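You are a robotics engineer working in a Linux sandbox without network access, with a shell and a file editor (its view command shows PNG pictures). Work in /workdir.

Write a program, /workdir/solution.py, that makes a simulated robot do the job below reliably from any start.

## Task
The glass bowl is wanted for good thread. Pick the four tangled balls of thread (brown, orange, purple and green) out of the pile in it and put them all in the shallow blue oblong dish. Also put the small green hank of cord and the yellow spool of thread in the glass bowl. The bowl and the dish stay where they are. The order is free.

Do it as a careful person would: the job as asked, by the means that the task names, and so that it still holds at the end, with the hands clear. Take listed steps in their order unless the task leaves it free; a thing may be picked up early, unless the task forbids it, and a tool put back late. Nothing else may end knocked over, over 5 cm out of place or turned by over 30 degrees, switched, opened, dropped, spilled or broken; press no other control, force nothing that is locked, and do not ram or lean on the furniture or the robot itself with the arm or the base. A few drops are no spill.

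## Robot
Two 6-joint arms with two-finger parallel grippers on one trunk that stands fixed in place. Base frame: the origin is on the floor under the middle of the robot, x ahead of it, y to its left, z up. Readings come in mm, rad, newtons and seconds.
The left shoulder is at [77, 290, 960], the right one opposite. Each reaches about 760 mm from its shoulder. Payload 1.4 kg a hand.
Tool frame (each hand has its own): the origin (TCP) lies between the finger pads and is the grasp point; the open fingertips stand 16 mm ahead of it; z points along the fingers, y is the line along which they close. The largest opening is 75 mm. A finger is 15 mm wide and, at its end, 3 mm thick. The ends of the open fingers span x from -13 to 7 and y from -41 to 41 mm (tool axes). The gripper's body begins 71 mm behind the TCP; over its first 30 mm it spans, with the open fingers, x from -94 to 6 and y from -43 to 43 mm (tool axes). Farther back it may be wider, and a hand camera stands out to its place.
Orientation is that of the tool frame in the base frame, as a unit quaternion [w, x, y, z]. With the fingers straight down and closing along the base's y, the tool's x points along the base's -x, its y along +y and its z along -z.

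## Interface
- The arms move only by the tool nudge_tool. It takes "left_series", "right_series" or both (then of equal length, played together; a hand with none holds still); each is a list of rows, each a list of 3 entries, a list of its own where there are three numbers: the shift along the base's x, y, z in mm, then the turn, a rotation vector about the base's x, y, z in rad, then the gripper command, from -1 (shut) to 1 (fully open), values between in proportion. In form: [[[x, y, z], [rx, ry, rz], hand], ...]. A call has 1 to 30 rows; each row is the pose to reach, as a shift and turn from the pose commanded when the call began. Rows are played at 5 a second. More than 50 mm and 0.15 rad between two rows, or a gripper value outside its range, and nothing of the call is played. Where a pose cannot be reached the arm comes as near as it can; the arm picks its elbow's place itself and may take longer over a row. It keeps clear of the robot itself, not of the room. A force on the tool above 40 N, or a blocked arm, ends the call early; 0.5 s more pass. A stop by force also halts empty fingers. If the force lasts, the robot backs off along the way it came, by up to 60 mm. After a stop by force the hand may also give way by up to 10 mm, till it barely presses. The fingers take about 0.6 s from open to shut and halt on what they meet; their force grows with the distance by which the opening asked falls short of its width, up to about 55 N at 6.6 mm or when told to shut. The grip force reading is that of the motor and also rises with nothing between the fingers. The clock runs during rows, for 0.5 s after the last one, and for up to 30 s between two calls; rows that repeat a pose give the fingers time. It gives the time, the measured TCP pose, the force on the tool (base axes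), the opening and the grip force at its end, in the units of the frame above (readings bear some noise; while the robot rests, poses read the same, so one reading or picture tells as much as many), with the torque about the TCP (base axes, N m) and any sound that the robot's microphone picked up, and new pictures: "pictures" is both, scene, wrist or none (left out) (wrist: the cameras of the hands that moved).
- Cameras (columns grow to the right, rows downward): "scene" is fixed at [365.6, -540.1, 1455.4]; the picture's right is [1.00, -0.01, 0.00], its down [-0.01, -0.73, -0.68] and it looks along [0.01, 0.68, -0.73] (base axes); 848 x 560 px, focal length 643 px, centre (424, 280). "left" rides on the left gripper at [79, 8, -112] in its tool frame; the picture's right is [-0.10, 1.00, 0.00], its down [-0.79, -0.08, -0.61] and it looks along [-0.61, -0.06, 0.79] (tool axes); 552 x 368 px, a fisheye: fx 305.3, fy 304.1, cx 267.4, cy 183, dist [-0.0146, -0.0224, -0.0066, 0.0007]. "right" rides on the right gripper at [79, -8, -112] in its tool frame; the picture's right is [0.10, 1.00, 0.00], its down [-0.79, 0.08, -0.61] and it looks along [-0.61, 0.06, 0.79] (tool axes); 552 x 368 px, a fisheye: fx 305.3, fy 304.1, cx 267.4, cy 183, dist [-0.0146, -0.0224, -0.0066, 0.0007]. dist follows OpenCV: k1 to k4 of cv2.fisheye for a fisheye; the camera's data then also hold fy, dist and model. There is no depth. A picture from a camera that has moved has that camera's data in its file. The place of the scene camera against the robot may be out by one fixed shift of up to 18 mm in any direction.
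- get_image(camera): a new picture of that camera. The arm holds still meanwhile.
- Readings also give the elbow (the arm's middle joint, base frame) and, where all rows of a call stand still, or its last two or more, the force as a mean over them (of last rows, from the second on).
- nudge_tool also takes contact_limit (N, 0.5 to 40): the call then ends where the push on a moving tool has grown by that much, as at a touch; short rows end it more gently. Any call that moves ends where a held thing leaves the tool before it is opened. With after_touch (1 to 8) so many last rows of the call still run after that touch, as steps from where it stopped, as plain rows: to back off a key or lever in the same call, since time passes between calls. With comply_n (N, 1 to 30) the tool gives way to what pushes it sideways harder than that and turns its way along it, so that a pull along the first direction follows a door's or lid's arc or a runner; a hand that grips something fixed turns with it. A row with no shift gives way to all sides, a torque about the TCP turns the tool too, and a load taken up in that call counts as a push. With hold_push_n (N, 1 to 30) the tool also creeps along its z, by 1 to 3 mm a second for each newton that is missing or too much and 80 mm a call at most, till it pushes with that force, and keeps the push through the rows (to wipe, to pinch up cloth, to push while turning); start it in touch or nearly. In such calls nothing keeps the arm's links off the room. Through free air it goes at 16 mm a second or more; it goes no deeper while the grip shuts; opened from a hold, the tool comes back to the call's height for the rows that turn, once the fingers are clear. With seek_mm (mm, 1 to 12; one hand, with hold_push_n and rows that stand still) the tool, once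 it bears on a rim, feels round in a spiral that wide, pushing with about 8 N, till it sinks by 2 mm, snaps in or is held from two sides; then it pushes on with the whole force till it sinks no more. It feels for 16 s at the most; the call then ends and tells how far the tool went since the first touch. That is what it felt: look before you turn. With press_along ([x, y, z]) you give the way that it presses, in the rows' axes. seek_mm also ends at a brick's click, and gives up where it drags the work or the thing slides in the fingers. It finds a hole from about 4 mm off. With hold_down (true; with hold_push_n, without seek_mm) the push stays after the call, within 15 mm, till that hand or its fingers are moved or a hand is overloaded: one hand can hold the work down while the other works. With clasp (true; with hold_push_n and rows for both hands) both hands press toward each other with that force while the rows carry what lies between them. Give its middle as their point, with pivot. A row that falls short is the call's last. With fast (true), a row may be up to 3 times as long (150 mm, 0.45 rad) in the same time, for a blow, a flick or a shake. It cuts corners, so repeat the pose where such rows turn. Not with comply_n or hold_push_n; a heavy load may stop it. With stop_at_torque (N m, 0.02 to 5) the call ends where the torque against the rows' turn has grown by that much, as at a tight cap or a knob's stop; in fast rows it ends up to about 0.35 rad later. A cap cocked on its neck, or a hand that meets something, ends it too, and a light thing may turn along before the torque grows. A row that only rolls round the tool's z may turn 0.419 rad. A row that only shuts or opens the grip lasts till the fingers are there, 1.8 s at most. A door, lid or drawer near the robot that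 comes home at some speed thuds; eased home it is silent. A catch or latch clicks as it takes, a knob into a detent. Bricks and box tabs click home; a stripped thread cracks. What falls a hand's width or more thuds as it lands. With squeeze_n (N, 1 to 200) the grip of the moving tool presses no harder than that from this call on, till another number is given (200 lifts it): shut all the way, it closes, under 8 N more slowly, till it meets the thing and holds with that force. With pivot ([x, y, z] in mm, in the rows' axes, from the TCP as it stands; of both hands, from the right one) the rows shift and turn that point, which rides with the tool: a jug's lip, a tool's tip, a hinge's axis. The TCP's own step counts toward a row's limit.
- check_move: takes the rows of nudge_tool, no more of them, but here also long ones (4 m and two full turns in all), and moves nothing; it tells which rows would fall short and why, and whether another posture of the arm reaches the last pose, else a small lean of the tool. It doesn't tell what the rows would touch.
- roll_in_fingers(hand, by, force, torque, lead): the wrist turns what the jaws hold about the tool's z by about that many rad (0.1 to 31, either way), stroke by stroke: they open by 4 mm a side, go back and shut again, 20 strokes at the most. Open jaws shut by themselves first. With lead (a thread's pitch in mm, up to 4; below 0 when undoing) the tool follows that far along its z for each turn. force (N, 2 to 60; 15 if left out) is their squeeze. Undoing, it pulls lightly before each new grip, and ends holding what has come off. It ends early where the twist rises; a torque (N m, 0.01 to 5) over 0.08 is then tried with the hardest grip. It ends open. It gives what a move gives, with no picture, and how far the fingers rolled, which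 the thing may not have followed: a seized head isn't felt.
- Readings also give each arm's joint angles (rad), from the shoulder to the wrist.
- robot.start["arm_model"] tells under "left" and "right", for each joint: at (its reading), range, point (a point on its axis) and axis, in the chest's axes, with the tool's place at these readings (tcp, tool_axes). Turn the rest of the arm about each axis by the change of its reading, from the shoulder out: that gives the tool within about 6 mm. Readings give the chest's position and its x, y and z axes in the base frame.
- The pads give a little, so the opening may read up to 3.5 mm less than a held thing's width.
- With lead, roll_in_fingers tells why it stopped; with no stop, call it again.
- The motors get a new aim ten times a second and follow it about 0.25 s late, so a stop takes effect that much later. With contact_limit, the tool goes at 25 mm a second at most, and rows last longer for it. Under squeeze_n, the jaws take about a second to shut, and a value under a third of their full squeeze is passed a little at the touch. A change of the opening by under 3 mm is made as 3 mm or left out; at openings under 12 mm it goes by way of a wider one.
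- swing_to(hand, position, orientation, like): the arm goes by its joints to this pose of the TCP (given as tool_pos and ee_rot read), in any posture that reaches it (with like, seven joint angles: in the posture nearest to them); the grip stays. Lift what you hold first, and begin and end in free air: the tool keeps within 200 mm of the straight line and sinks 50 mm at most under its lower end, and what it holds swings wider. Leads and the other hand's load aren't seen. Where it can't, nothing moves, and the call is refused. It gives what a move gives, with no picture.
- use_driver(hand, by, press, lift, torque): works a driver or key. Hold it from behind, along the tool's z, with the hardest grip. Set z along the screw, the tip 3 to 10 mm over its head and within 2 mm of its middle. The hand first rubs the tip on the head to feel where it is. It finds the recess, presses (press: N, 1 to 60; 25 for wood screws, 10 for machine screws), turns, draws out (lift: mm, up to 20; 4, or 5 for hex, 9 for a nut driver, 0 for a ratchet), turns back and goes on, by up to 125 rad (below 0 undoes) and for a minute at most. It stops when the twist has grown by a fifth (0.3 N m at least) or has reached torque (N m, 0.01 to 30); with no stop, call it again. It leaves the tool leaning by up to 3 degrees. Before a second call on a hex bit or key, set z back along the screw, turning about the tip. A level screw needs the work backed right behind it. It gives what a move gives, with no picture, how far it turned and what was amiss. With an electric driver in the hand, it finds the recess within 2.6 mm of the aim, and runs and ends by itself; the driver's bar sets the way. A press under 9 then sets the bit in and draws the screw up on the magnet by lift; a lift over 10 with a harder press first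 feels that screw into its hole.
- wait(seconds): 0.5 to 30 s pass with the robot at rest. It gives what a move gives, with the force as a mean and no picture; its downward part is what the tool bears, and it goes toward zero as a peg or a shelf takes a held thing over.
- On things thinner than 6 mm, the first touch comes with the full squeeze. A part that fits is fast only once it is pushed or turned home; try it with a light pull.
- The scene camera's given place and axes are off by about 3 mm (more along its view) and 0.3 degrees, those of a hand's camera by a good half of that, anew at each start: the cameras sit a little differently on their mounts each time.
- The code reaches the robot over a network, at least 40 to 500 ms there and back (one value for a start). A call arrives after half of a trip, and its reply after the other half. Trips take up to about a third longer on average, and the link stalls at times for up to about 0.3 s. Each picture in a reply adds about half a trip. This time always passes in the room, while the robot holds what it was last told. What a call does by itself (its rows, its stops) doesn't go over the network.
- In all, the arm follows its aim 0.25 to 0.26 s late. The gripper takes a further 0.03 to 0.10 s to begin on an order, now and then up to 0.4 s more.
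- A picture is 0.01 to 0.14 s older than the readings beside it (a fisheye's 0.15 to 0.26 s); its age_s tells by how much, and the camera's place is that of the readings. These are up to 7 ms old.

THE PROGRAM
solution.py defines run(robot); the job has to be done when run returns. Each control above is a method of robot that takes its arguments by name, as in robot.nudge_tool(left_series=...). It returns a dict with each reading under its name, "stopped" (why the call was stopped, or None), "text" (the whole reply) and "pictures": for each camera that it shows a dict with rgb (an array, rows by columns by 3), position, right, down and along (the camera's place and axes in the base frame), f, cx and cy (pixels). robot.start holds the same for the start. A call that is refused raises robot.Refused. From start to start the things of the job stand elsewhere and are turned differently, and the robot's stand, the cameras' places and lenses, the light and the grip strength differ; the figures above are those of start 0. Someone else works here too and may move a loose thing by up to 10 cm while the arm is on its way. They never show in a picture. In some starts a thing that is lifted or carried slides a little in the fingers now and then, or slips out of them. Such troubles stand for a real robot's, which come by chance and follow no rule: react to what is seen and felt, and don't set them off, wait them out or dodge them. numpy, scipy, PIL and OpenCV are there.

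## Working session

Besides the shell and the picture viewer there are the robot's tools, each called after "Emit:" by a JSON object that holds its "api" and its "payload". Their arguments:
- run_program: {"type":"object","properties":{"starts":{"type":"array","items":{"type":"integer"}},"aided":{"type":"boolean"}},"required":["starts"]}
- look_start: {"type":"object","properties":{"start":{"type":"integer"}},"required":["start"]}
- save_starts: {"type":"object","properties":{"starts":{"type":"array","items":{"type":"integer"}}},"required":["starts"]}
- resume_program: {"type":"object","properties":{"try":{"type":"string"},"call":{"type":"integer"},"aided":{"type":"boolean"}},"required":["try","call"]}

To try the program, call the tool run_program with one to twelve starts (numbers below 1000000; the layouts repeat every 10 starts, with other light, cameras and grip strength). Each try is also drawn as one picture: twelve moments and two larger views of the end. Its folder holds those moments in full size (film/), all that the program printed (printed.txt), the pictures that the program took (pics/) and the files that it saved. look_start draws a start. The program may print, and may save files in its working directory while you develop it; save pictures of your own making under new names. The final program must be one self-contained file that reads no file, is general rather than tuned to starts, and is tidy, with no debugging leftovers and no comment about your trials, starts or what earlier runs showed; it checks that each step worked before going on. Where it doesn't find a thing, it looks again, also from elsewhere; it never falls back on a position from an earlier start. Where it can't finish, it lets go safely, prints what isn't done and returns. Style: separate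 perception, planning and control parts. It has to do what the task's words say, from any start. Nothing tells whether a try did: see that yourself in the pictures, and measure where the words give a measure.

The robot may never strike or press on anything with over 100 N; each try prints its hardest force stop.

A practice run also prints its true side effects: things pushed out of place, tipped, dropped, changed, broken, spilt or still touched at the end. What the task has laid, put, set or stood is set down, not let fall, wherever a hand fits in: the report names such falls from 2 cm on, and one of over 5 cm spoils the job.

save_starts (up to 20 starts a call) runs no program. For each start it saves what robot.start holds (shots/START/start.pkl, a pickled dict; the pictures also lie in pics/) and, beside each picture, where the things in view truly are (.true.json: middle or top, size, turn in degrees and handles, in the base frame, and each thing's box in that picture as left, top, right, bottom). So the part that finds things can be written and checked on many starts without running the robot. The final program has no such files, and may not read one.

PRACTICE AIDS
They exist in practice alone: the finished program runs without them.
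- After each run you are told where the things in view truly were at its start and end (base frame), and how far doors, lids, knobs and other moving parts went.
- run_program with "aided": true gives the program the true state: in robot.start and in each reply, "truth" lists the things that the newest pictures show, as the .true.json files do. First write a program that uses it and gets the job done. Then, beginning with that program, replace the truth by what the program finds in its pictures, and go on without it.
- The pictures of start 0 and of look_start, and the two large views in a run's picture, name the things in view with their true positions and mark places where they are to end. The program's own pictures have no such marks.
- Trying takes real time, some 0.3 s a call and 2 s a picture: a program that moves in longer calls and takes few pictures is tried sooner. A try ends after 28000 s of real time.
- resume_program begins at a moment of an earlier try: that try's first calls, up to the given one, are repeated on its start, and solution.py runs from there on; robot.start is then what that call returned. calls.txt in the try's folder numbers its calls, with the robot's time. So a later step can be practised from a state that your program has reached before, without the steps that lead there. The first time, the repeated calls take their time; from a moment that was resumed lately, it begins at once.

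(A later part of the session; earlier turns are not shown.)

View /workdir/dev/w.png

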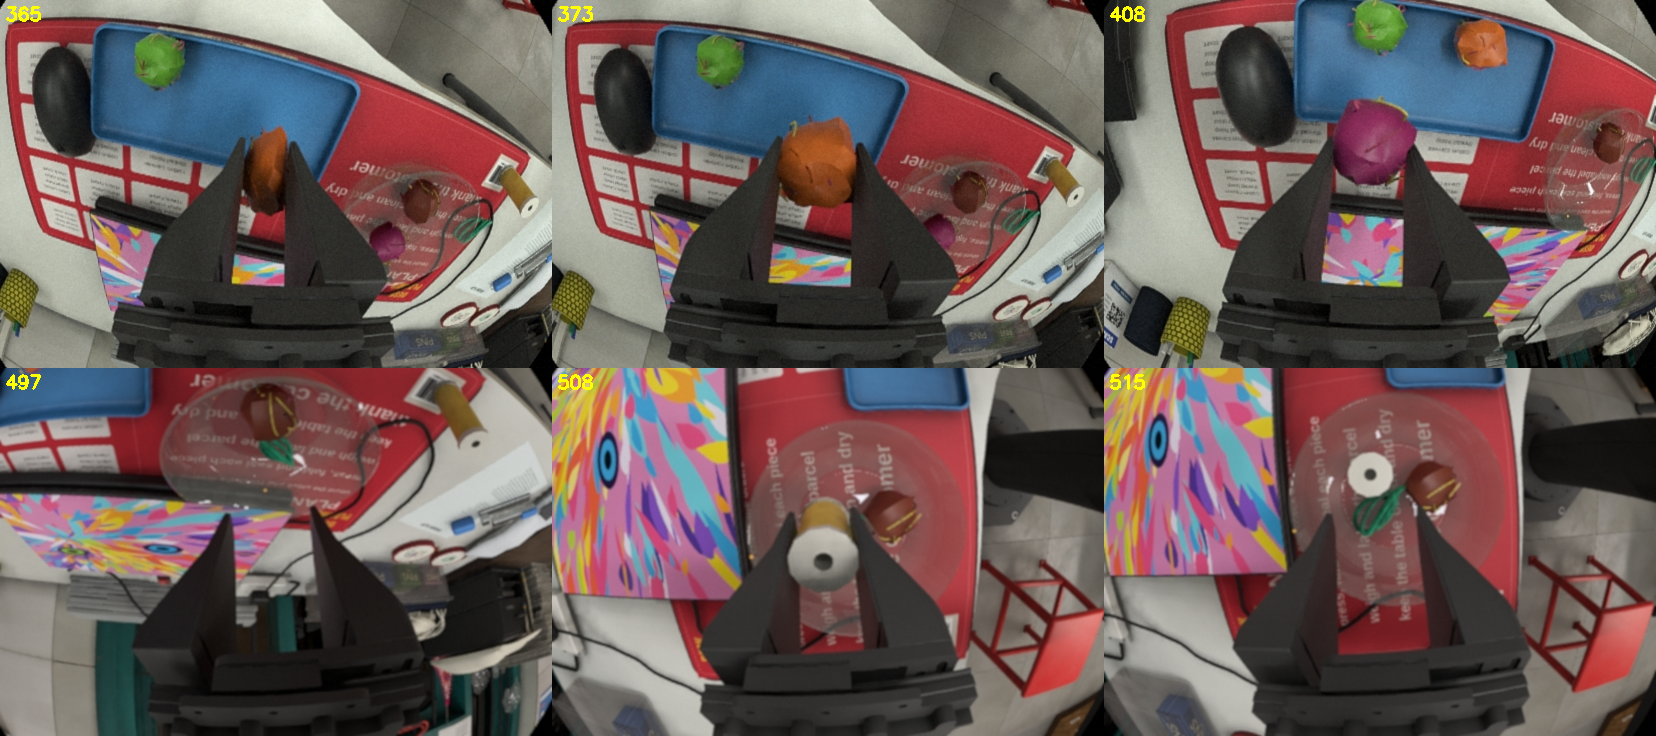

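```bash
cd /workdir; ls; wc -l src/*.py; cat dev/build.sh; cat src/a_head.py src/b_view.py src/c_colour.py
```

```text
__pycache__
dev
pics
runs
shots
solution.py
src
start0
  186 src/a_head.py
  352 src/b_view.py
   40 src/c_colour.py
  449 src/c_things.py
  165 src/d_plan.py
  140 src/e_control.py
  278 src/f_job.py
 1610 total
#!/bin/bash
cd /workdir; cat src/*.py > solution.py
if [ "$1" = trace ]; then cat dev/trace.py >> solution.py; fi
python -m py_compile solution.py && echo built $1
"""Clear the thread tangles from the glass bowl into the blue dish, then put the hank and the spool in the bowl.

Perception  registers every hand picture against the print on the desk, which gives the hand's true pose,
            and fits the known shapes of the things to the colours in several pictures.
Planning    searches hand poses that an arm can reach and that keep clear of a height map of the desk.
Control     moves the soft arms, grips and lets go.
The job     ties these together and checks each step before it goes on.

Lengths are in mm and angles in rad, in the base frame unless a name says otherwise.
"""
from dataclasses import dataclass, replace

import cv2
import numpy as np
from scipy import linalg, ndimage, optimize, sparse
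from scipy.sparse.linalg import spsolve
from scipy.spatial import ConvexHull
from scipy.spatial.transform import Rotation

SIDES = ("left", "right")
UP = np.array([0.0, 0.0, 1.0])
USUAL_DESK_HEIGHT = 740.0  # a first guess; the survey measures it


# ----------------------------------------------------------------------------------------------------------------------
# Geometry
# ----------------------------------------------------------------------------------------------------------------------

def turn(rotation_vector):
    vectors = np.asarray(rotation_vector, float)
    return Rotation.from_rotvec(vectors.reshape(-1, 3)).as_matrix().reshape(vectors.shape + (3,))


def turn_vector(matrix):
    return Rotation.from_matrix(matrix.reshape(-1, 3, 3)).as_rotvec().reshape(matrix.shape[:-1])


def turn_about(axis, angle):
    """Rotation matrices about one of the axes "x", "y", "z", for one angle or an array of them."""
    return turn(np.asarray(angle, float)[..., None] * np.eye(3)["xyz".index(axis)])


def unit(vector):
    return vector / np.maximum(np.linalg.norm(vector, axis=-1, keepdims=True), 1e-12)


def length(vector):
    return np.linalg.norm(vector, axis=-1)


def grid(*axes):
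    """All combinations of the given values, one to a row."""
    return np.stack(np.meshgrid(*axes, indexing="ij"), -1).reshape(-1, len(axes)).astype(float)


def spread(reach, step):
    """Values from -reach to reach, zero among them."""
    count = int(round(reach / step))
    return np.arange(-count, count + 1) * float(step)


@dataclass(eq=False)
class Pose:
    """Place and axes (as columns) of a frame, or of a stack of frames."""
    place: np.ndarray
    axes: np.ndarray

    def __getitem__(self, index):
        return Pose(self.place[index], self.axes[index])

    def to_base(self, points):
        return points @ np.swapaxes(self.axes, -1, -2) + (self.place if self.place.ndim == 1 else self.place[:, None])

    def to_own(self, points):
        return (points - self.place) @ self.axes

    def carry(self, own):
        """The pose in the base frame of something that has this pose in this frame."""
        return Pose(self.place + self.axes @ own.place, self.axes @ own.axes)

    def relate(self, other):
        """The pose of something in this frame."""
        return Pose(self.to_own(other.place), self.axes.T @ other.axes)

    def shifted(self, shift):
        return Pose(self.place + shift, self.axes)

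    def at_height(self, height):
        return Pose(np.append(self.place[:2], height), self.axes)

    def corrected(self, error, about=None):
        """The pose after a small error (shift, rotation vector), which turns about its own place or about another."""
        rotation = turn(error[3:])
        about = self.place if about is None else about
        return Pose(about + error[:3] + (self.place - about) @ rotation.T, rotation @ self.axes)


# ----------------------------------------------------------------------------------------------------------------------
# The robot's build
# ----------------------------------------------------------------------------------------------------------------------

WIDEST_OPENING = 75.0
FINGERTIP = 16.0
# Cuts through a finger, in tool axes: z, least x, greatest x, thickness.
FINGER_CUTS = np.array([[16, -11, 6, 3], [0, -22, 8, 5], [-20, -38, 10, 10], [-35, -53, 11, 17],
                        [-45, -75, 12, 22], [-53, -94, 12, 26], [-75, -94, 12, 26]], float)
BODY_CORNERS = grid([-94, 8], [-43, 43], [-101, -69])
CAMERA_IN_TOOL = np.array([79.0, 0.0, -112.0])


def finger_points(opening, heights=FINGER_CUTS[:, 0], across=2):
    """Points on both fingers in tool axes, indexed by finger and point."""
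    least, greatest, thickness = (np.interp(-heights, -FINGER_CUTS[:, 0], FINGER_CUTS[:, k]) for k in (1, 2, 3))
    cut, share, outer = grid(np.arange(len(heights)), np.linspace(0, 1, across), [0, 1]).T
    cut = cut.astype(int)
    one = np.stack([least[cut] + share * (greatest - least)[cut], opening / 2 + outer * thickness[cut], heights[cut]], -1)
    return np.stack([one, one * [1, -1, 1]])


class Kinematics:
    """Closed-form kinematics of one arm, with its measures taken from the robot's own model.

    The six angles are: the arm's heading, the upper arm's rise, the elbow's bend, the wrist's pitch, its side swing
    and its roll. Each differs from the joint's reading only by its sign and zero.
    """
    POINTING_DOWN = np.diag([-1.0, 1.0, -1.0])

    def __init__(self, start, side):
        model = start["arm_model"][side]
        joints = [0, 1, 3, 4, 5, 6]
        chest = np.array(start["chest position"])
        points, axes = np.array(model["point"])[joints] + chest, np.array(model["axis"])[joints]
        tool = Pose(np.array(model["tcp"]) + chest, Rotation.from_matrix(np.transpose(model["tool_axes"])).as_matrix())
        self.base = points[0, :2]
        self.shoulder = np.array([length(points[1, :2] - self.base), points[1, 2]])
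        self.upper_arm, self.forearm = length(points[2] - points[1]), length(points[3] - points[2])
        wrist = points[5] + axes[5] * np.dot(points[4] - points[5], axes[5])
        self.wrist_link = length(wrist - points[3])
        self.wrist_in_tool = tool.to_own(wrist)

        now, _ = self.solve(tool)
        moved = self.pose(now + 0.01 * np.eye(6))
        signs = np.sign(np.sum(turn_vector(moved.axes @ tool.axes.T) * axes, -1))
        travel = np.array(model["range"])[joints] - np.array(model["at"])[joints, None]
        self.limits = np.sort(now[:, None] + signs[:, None] * travel, axis=1)

    def solve(self, tool):
        """The angles for tool poses, and by how much the arm is short of full stretch there."""
        wrist = tool.place + tool.axes @ self.wrist_in_tool
        out = wrist[..., :2] - self.base
        heading = np.arctan2(out[..., 1], out[..., 0])
        in_plane = turn_about("z", -heading) @ tool.axes
        pitch = np.arctan2(in_plane[..., 0, 2], -in_plane[..., 2, 2])
        swing = np.arcsin(np.clip(in_plane[..., 1, 2], -1, 1))
        rolled = turn_about("x", -swing) @ turn_about("y", pitch) @ in_plane @ self.POINTING_DOWN
        roll = np.arctan2(rolled[..., 1, 0], rolled[..., 0, 0])
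        ahead = length(out) - self.shoulder[0] - self.wrist_link * np.sin(pitch)
        above = wrist[..., 2] - self.shoulder[1] + self.wrist_link * np.cos(pitch)
        span, a, b = np.hypot(ahead, above), self.upper_arm, self.forearm
        rise = np.arctan2(above, ahead) + np.arccos(np.clip((a * a + span * span - b * b) / (2 * a * span), -1, 1))
        bend = np.arccos(np.clip((a * a + b * b - span * span) / (2 * a * b), -1, 1)) - np.pi
        return np.stack([heading, rise, bend, pitch - rise - bend, swing, roll], -1), a + b - span

    def pose(self, angles):
        heading, rise, bend, wrist_pitch, swing, roll = np.moveaxis(angles, -1, 0)
        pitch = rise + bend + wrist_pitch
        ahead = (self.shoulder[0] + self.upper_arm * np.cos(rise) + self.forearm * np.cos(rise + bend)
                 + self.wrist_link * np.sin(pitch))
        height = (self.shoulder[1] + self.upper_arm * np.sin(rise) + self.forearm * np.sin(rise + bend)
                  - self.wrist_link * np.cos(pitch))
        wrist = np.stack([self.base[0] + ahead * np.cos(heading), self.base[1] + ahead * np.sin(heading), height], -1)
        axes = self.tool_axes(heading, pitch, swing, roll)
        return Pose(wrist - axes @ self.wrist_in_tool, axes)

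    def tool_axes(self, heading, pitch, swing, roll):
        return (turn_about("z", heading) @ turn_about("y", -pitch) @ turn_about("x", swing) @ turn_about("z", roll)
                @ self.POINTING_DOWN)

    def heading_to(self, place):
        return np.arctan2(place[1] - self.base[1], place[0] - self.base[0])

    def leeway(self, tool):
        """How far tool poses lie inside the arm's range, in mm of stretch or the like for a joint's limit."""
        angles, slack = self.solve(tool)
        from_limits = np.minimum(angles - self.limits[:, 0], self.limits[:, 1] - angles).min(-1)
        return np.minimum(slack, 150 * from_limits)


# ----------------------------------------------------------------------------------------------------------------------
# Perception: pictures, and where they were taken from
# ----------------------------------------------------------------------------------------------------------------------

class View:
    """A picture with its lens and its camera's pose. A hand's picture also has the tool's pose as it was read."""

    def __init__(self, picture, tool=None):
        self.rgb = np.ascontiguousarray(picture["rgb"])
        self.grey = self.rgb.astype(np.float32) @ np.float32([0.15, 0.55, 0.30])
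        self.focal = np.array([picture["f"], picture.get("fy", picture["f"])], float)
        self.middle = np.array([picture["cx"], picture["cy"]], float)
        self.fisheye = np.array(picture["dist"], float) if picture.get("model") == "fisheye" else None
        axes = Rotation.from_matrix(np.transpose([picture["right"], picture["down"], picture["along"]])).as_matrix()
        self.given = Pose(np.array(picture["position"], float), axes)
        self.tool = tool
        self.free = np.ones(self.grey.shape, np.float32)  # 0 where the robot is in the way
        self.colours = {}
        self.correct(np.zeros(6))

    def correct(self, error):
        self.error = np.array(error, float)
        self.pose = self.pose_with(self.error)

    def pose_with(self, error):
        return self.given.corrected(error, None if self.tool is None else self.tool.place)

    def _bent(self, angle):
        square = angle * angle
        k = self.fisheye
        return 1 + square * (k[0] + square * (k[1] + square * (k[2] + square * k[3])))

    def project(self, points, error=None):
        own = (self.pose if error is None else self.pose_with(error)).to_own(points)
        if self.fisheye is None:
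            return own[..., :2] / np.maximum(own[..., 2:], 1e-3) * self.focal + self.middle
        off_axis = np.hypot(own[..., 0], own[..., 1]) + 1e-9
        angle = np.minimum(np.arctan2(off_axis, own[..., 2]), 1.35)
        return own[..., :2] * (angle * self._bent(angle) / off_axis)[..., None] * self.focal + self.middle

    def rays(self, pixels):
        flat = (np.asarray(pixels, float) - self.middle) / self.focal
        radius = length(flat) + 1e-12
        angle = np.arctan(radius)
        if self.fisheye is not None:
            for _ in range(10):
                angle = np.minimum(radius / self._bent(angle), 1.35)
        own = np.concatenate([flat * (np.sin(angle) / radius)[..., None], np.cos(angle)[..., None]], -1)
        return own @ self.pose.axes.T

    def at_height(self, pixels, height):
        rays = self.rays(pixels)
        return self.pose.place + rays * ((height - self.pose.place[2]) / np.minimum(rays[..., 2], -1e-3))[..., None]

    def sample(self, image, points):
        """The values of an image of this view at the places of points; zero outside it."""
        return sample_pixels(image, self.project(points))

    def sees(self, points, margin=0.0):
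        """Whether the level squares about these points are in plain view."""
        corners = points[:, None] + margin * grid([-1, 0, 1], [-1, 0, 1], [0])
        return self.sample(self.free, corners).min(-1) > 0.99

    def coarseness(self, points):
        """The mm of a level surface that one pixel covers at these points."""
        away = points - self.pose.place
        return length(away) / self.focal[0] / np.sqrt(np.maximum(-unit(away)[..., 2], 1e-3))

    def block(self, points, margin_px):
        """Mark the convex hull of these points as hidden by the robot."""
        if self.pose.to_own(points)[:, 2].min() > 5:
            pixels = np.clip(self.project(points), -4000, 4000).astype(np.int32)
            hull = cv2.convexHull(pixels)
            cv2.fillConvexPoly(self.free, hull, 0)
            cv2.polylines(self.free, [hull], True, 0, 2 * margin_px)

    def block_gripper(self, tool, opening, margin_px):
        for upper, lower in zip(FINGER_CUTS[1:, 0], FINGER_CUTS[:-1, 0]):
            for finger in finger_points(opening, np.array([upper, lower])):
                self.block(tool.to_base(finger), margin_px)
        for side in (-1, 1):
            self.block(tool.to_base(grid([-94, 12], [0, side * (opening / 2 + 26)], [-80, -62])), margin_px)
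        self.block(tool.to_base(BODY_CORNERS), 3 * margin_px)

    def block_link(self, one_end, other_end, radius):
        around = radius * unit(grid([-1, 0, 1], [-1, 0, 1], [-1, 0, 1]))
        self.block(np.vstack([one_end + around, other_end + around]), 3)


def sample_pixels(image, pixels):
    flat = pixels.reshape(-1, 2).astype(np.float32)
    padded = np.zeros((len(flat) // 1024 + 1, 1024, 2), np.float32)
    padded.reshape(-1, 2)[:len(flat)] = flat
    values = cv2.remap(image, padded, None, cv2.INTER_LINEAR)
    return values.reshape((-1,) + image.shape[2:])[:len(flat)].reshape(pixels.shape[:-1] + image.shape[2:])


class Plan:
    """A level grid over the desk; its rows run along x and its columns along y."""

    def __init__(self, low, high, step):
        self.low, self.step = np.array(low, float), float(step)
        self.xy = np.stack(np.meshgrid(*(np.arange(a, b, step) for a, b in zip(low, high)), indexing="ij"), -1)
        self.shape = self.xy.shape[:2]

    @classmethod
    def of_desk(cls, step):
        return cls((320.0, -440.0), (840.0, 480.0), step)

    @classmethod
    def around(cls, place, reach, step):
        return cls(np.array(place[:2]) - reach, np.array(place[:2]) + reach + step / 2, step)

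    def points(self, height):
        return np.concatenate([self.xy, np.full(self.shape + (1,), height)], -1)

    def cells(self, points):
        return (points[..., :2] - self.low) / self.step
< truncated lines 329-336 >
...is(cv2.cvtColor(rgb.astype(np.float32) / 255, cv2.COLOR_RGB2HSV), -1, 0)


def level_patches(view, centres, half, step):
    """Squares of a picture, redrawn as if seen from straight above."""
    offsets = step * np.arange(-half, half + 1)
    points = centres[:, None] + grid(offsets, offsets, [0])
    patches = view.sample(view.grey, points).reshape(len(centres), len(offsets), len(offsets))
    return ndimage.gaussian_filter(patches, (0, 0.8, 0.8))


def match_patches(view, points, sources, half, search, step, least_likeness=0.65):
    """Find in a view the level patches that other views show at these points: (which points, their pixels)."""
    templates = np.zeros((len(points), 2 * half + 1, 2 * half + 1), np.float32)
    for source in set(sources):
        own = sources == source
        templates[own] = level_patches(source, points[own], half, step)
    found, shifts = [], []
    for index, window in enumerate(level_patches(view, points, half + search, step)):
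        likeness = cv2.matchTemplate(window, templates[index], cv2.TM_CCOEFF_NORMED)
        i, j = np.unravel_index(np.argmax(likeness), likeness.shape)
        if likeness[i, j] >= least_likeness and 0 < i < 2 * search and 0 < j < 2 * search:
            lines = np.array([likeness[i - 1:i + 2, j], likeness[i, j - 1:j + 2]])
            fraction = 0.5 * (lines[:, 0] - lines[:, 2]) / np.minimum(lines @ [1, -2, 1], -1e-6)
            found.append(index)
            shifts.append([*(step * (np.array([i, j]) - search + fraction)), 0.0])
    found = np.array(found, int)
    return found, view.project(points[found] + np.reshape(shifts, (-1, 3)))


def pixel_slopes(view, points):
    """How the pixels of points change with the six parts of the view's error."""
    steps = np.diag([0.1, 0.1, 0.1, 1e-4, 1e-4, 1e-4])
    here = view.project(points)
    return np.stack([(view.project(points, view.error + step) - here) / step.sum() for step in steps], -1)


def pose_spread(shift, degrees):
    return np.array([shift] * 3 + [np.radians(degrees)] * 3)


class DeskMap:
    """Marks of the print on the desk, each with its place and the picture that shows it best.

    The readings of a hand are off by some degrees. A picture that is registered against these marks tells its
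    camera's true pose, and with it the hand's.
    """
    FEWEST_MARKS = 10

    def __init__(self, scene, height):
        self.height = height
        self.scene = scene
        self.points = self._corners(scene, 12.0, self._on_mat(scene))
        self.sources = np.full(len(self.points), scene)
        self.on_mat = np.ones(len(self.points), bool)

    def _on_mat(self, view):
        """Where the plan of the desk shows the red mat with its white print, and nothing of another colour."""
        hue, saturation, value = hue_saturation_value(view.sample(view.rgb, Plan.of_desk(1.5).points(self.height)))
        red = ((hue > 336) | (hue < 10)) & (saturation > 0.27)
        other = (hue > 16) & (hue < 330) & (saturation > 0.35) & (value > 0.24)
        return (ndimage.uniform_filter(1.0 * red, 25) > 0.12) & (ndimage.uniform_filter(1.0 * other, 25) < 0.04)

    def _corners(self, view, spacing, allowed=True):
        plan = Plan.of_desk(1.5)
        points = plan.points(self.height)
        free = ndimage.minimum_filter(view.sample(view.free, points), 19) > 0.99
        mask = (free & allowed & (view.coarseness(points) < 2.6)).astype(np.uint8)
        grey = cv2.GaussianBlur(view.sample(view.grey, points), (0, 0), 1.0)
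        corners = cv2.goodFeaturesToTrack(grey, 300, 0.01, spacing / plan.step, mask=mask, blockSize=11)
        cells = np.zeros((0, 2)) if corners is None else corners[:, 0, ::-1]
        return np.column_stack([plan.places(cells), np.full(len(cells), self.height)])

    def _match(self, view, half, search, step, most):
        usable = np.flatnonzero(view.sees(self.points, 8.0) & (view.coarseness(self.points) < 3.0) & (self.sources != view))
        usable = usable[np.argsort(view.coarseness(self.points[usable]))[:most]]
        if len(usable) == 0:
            return usable, np.zeros((0, 2))
        found, pixels = match_patches(view, self.points[usable], self.sources[usable], half, search, step)
        return usable[found], pixels

    def register(self, view, doubt):
        """Correct a view's error, whose present value is a guess with this much doubt. Tells whether that worked."""
        guess = view.error.copy()
        widest = int(doubt[0] + 330 * doubt[3])
        passes = ((10, widest, 2.0, 3.0), (10, 5, 1.5, 1.5), (11, 3, 1.0, 1.0))  # half a patch, search, mm, pixels
        for number, (half, search, step, tolerance) in enumerate(passes):
            marks, pixels = self._match(view, half, search, step, 260)
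            if len(marks) < self.FEWEST_MARKS:
                view.correct(guess)
                return False
            points = self.points[marks]
            first = view.error if number else self._consensus(view, points, pixels, doubt)
            fit = optimize.least_squares(
                lambda error: np.append((view.project(points, error) - pixels) / tolerance, (error - guess) / doubt / 2),
                first, loss="cauchy", x_scale=doubt)
            view.correct(fit.x)
        agreeing = np.sum(length(view.project(points) - pixels) < 1.5)
        if agreeing < max(self.FEWEST_MARKS, 0.4 * len(marks)) or np.abs((view.error - guess) / doubt).max() > 5:
            view.correct(guess)
            return False
        return True

    @staticmethod
    def _consensus(view, points, pixels, doubt):
        """The error that most matches agree on, tried from many threes of them."""
        slopes, misses = pixel_slopes(view, points) * doubt, pixels - view.project(points)
        threes = np.random.default_rng(0).integers(len(points), size=(800, 3))
        a, b = slopes[threes].reshape(-1, 6, 6) / 2, misses[threes].reshape(-1, 6, 1) / 2
        trials = np.linalg.solve(a.transpose(0, 2, 1) @ a + np.eye(6), a.transpose(0, 2, 1) @ b)[..., 0]
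        left = length(np.einsum("nij,tj->tni", slopes, trials) - misses)
        support = np.exp(-0.5 * (left / 4) ** 2).sum(1) - 0.2 * np.sum(trials ** 2, 1)
        return view.error + doubt * trials[np.argmax(support)]

    def extend(self, hand_views):
        """Add the marks that registered hand views show at any height, and adjust all views and marks together."""
        views = [self.scene] + hand_views
        for view in hand_views:
            self._add_marks(view, [other for other in views if other is not view])
        for _ in range(2):
            sightings = [self._sightings(view) for view in views]
            self._adjust(views, sightings)
        self._keep_best(views, sightings)

    def _add_marks(self, view, others):
        fresh = self._corners(view, 14.0)
        if len(fresh) == 0:
            return
        pixels = view.project(fresh)
        heights = self.height + np.arange(-4.0, 45.0)
        ladders = view.at_height(pixels[:, None], heights[None])
        votes = np.zeros(ladders.shape[:2])
        for other in others:
            middle = ladders[:, len(heights) // 3]
            usable = np.flatnonzero(other.sees(middle, 8.0) & (length(other.pose.place - view.pose.place) > 60))
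            if len(usable):
                found, seen = match_patches(other, middle[usable], np.full(len(usable), view), 8, 14, 2.0, 0.75)
                misses = length(other.project(ladders[usable[found]]) - seen[:, None])
                votes[usable[found]] += np.exp(-0.5 * (misses / 1.5) ** 2)
        points = ladders[np.arange(len(fresh)), votes.argmax(1)][votes.max(1) > 0.75]
        points = points[length(points[:, None] - self.points).min(1, initial=np.inf) > 9]
        self.points = np.vstack([self.points, points])
        self.sources = np.append(self.sources, np.full(len(points), view))
        self.on_mat = np.append(self.on_mat, np.zeros(len(points), bool))

    def _sightings(self, view):
        marks, pixels = self._match(view, 10, 4, 1.2, len(self.points))
        own = np.flatnonzero(self.sources == view)
        return np.append(marks, own), np.vstack([pixels, view.project(self.points[own])])

    def _adjust(self, views, sightings):
        """Robust least squares over the views' errors, the marks' places and the mat's height."""
        count = len(self.points)
        first_mark, size = 6 * len(views), 6 * len(views) + 3 * count + 1
        doubt = np.concatenate([pose_spread(10, 0.3) if view.tool is None else pose_spread(6, 5) for view in views])
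        mat = np.flatnonzero(self.on_mat)
        for _ in range(8):
            blocks = [(np.arange(first_mark)[:, None], 1 / doubt[:, None],
                       -np.concatenate([view.error for view in views]) / doubt)]
            for number, (view, (marks, pixels)) in enumerate(zip(views, sightings)):
                points = self.points[marks]
                misses, slopes = pixels - view.project(points), pixel_slopes(view, points)
                weight = 1 / np.sqrt(0.5 ** 2 + length(misses) ** 2 / 2)
                columns = np.hstack([np.tile(6 * number + np.arange(6), (len(marks), 1)),
                                     first_mark + 3 * marks[:, None] + np.arange(3)])
                slopes = np.concatenate([slopes, -slopes[..., :3]], -1) * weight[:, None, None]
                blocks.append((np.repeat(columns, 2, 0), slopes.reshape(-1, 9), (misses * weight[:, None]).ravel()))
            off_mat = self.height - self.points[mat, 2]
            weight = 1 / np.sqrt(1.0 + off_mat ** 2)
            blocks.append((np.column_stack([first_mark + 3 * mat + 2, np.full(len(mat), size - 1)]),
                           weight[:, None] * [1, -1], weight * off_mat))
            matrix = sparse.vstack([
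                sparse.csr_matrix((values.ravel(), columns.ravel(), columns.shape[1] * np.arange(len(columns) + 1)),
                                  (len(columns), size)) for columns, values, _ in blocks])
            change = spsolve((matrix.T @ matrix + 1e-3 * sparse.identity(size)).tocsc(),
                             matrix.T @ np.concatenate([block[2] for block in blocks]))
            for number, view in enumerate(views):
                view.correct(view.error + change[6 * number:6 * number + 6])
            self.points = self.points + change[first_mark:-1].reshape(-1, 3)
            self.height += change[-1]

    def _keep_best(self, views, sightings):
        """Drop the marks that the views disagree on; take each of the others from its sharpest view."""
        good, bad = np.zeros((2, len(self.points)), int)
        finest = np.full(len(self.points), np.inf)
        for view, (marks, pixels) in zip(views, sightings):
            fits = length(view.project(self.points[marks]) - pixels) < 1.0
            good[marks[fits]] += 1
            bad[marks[~fits]] += 1
            marks = marks[fits & view.sees(self.points[marks], 14.0)]
            coarseness = view.coarseness(self.points[marks])
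            finer = coarseness < finest[marks]
            self.sources[marks[finer]], finest[marks[finer]] = view, coarseness[finer]
        keep = (good >= 2 + bad) & np.isfinite(finest)
        self.points, self.sources, self.on_mat = self.points[keep], self.sources[keep], self.on_mat[keep]


class HandError:
    """Learns from registered pictures how far a hand truly is from its reading, posture by posture.

    It is a Gaussian process: offsets of the joints, a fixed offset of the whole arm, and a smooth remainder.
    """
    SMOOTH_OVER = np.array([0.5, 0.3, 0.4, 0.5, 0.5, 1.2])

    def __init__(self, kinematics):
        self.kinematics = kinematics
        self.angles, self.errors = np.zeros((0, 6)), np.zeros((0, 6))

    def learn(self, tool, error):
        self.angles = np.vstack([self.angles, self.kinematics.solve(tool)[0]])[-30:]
        self.errors = np.vstack([self.errors, error])[-30:]

    def at(self, tool):
        if len(self.angles) == 0:
            return np.zeros(6)
        angles = np.vstack([self.angles, self.kinematics.solve(tool)[0]])
        here, moved = self.kinematics.pose(angles), self.kinematics.pose(angles[:, None] + 1e-3 * np.eye(6))
        turns = turn_vector(moved.axes @ here.axes[:, None].swapaxes(-1, -2))
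        slopes = np.concatenate([moved.place - here.place[:, None], turns], -1).swapaxes(1, 2).reshape(-1, 6) / 1e-3
        closeness = np.exp(-0.5 * length((angles[:, None] - angles) / self.SMOOTH_OVER) ** 2)
        covariance = (np.radians(1.0) ** 2 * slopes @ slopes.T
                      + np.kron(np.ones_like(closeness), np.diag(pose_spread(15, 4) ** 2))
                      + np.kron(closeness, np.diag(pose_spread(3, 0.6) ** 2))
                      + np.kron(np.eye(len(angles)), np.diag(pose_spread(0.8, 0.25) ** 2)))
        return covariance[-6:, :-6] @ np.linalg.solve(covariance[:-6, :-6], self.errors.ravel())


# ----------------------------------------------------------------------------------------------------------------------
# Perception: colours
# ----------------------------------------------------------------------------------------------------------------------

# For each colour: its range of hue (degrees), of saturation and of value, each with the width of its soft edge.
COLOURS = {
    "brown": ((7, 19, 3), (0.38, 0.68, 0.08), (0.12, 0.66, 0.10)),
    "orange": ((14.5, 25, 3), (0.63, 1.1, 0.10), (0.25, 1.1, 0.10)),
    "purple": ((312, 343, 5), (0.40, 1.1, 0.10), (0.10, 0.76, 0.10)),
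    "green": ((72, 118, 8), (0.38, 1.1, 0.12), (0.12, 0.86, 0.10)),
    "teal": ((132, 170, 8), (0.26, 1.1, 0.12), (0.14, 0.88, 0.08)),
    "yellow": ((24.5, 49, 3), (0.38, 1.1, 0.12), (0.22, 0.90, 0.10)),
    "blue": ((199, 219, 5), (0.30, 1.1, 0.10), (0.22, 1.1, 0.10)),
    "gaudy": ((25, 342, 5), (0.17, 1.1, 0.08), (0.48, 1.1, 0.10)),
    "white": ((-200, 200, 1), (-1, 0.20, 0.10), (0.45, 1.1, 0.15)),
    "black": ((-200, 200, 1), (-1, 0.55, 0.20), (-1, 0.27, 0.08)),
}


def colour_map(view, colour):
    """How much each pixel of a view is of this colour, from 0 to 1."""
    if not view.colours:
        view.colours["hsv"] = hue_saturation_value(cv2.GaussianBlur(white_balanced(view.rgb), (0, 0), 0.7))
    if colour not in view.colours:
        hue, saturation, value = view.colours["hsv"]
        middle = np.mean(COLOURS[colour][0][:2])
        channels = ((hue - middle + 180) % 360 - 180 + middle, saturation, value)
        shares = [np.clip(np.minimum(channel - low, high - channel) / edge + 0.5, 0, 1)
                  for channel, (low, high, edge) in zip(channels, COLOURS[colour])]
        view.colours[colour] = np.prod(shares, 0).astype(np.float32)
    return view.colours[colour]


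def white_balanced(rgb):
    _, saturation, value = hue_saturation_value(rgb)
    neutral = rgb[(saturation < 0.16) & (value > 0.45) & (value < 0.96)]
    white = np.median(neutral, 0) if len(neutral) > 500 else np.ones(3)
    return (rgb * (white.mean() / white)).astype(np.float32)
```

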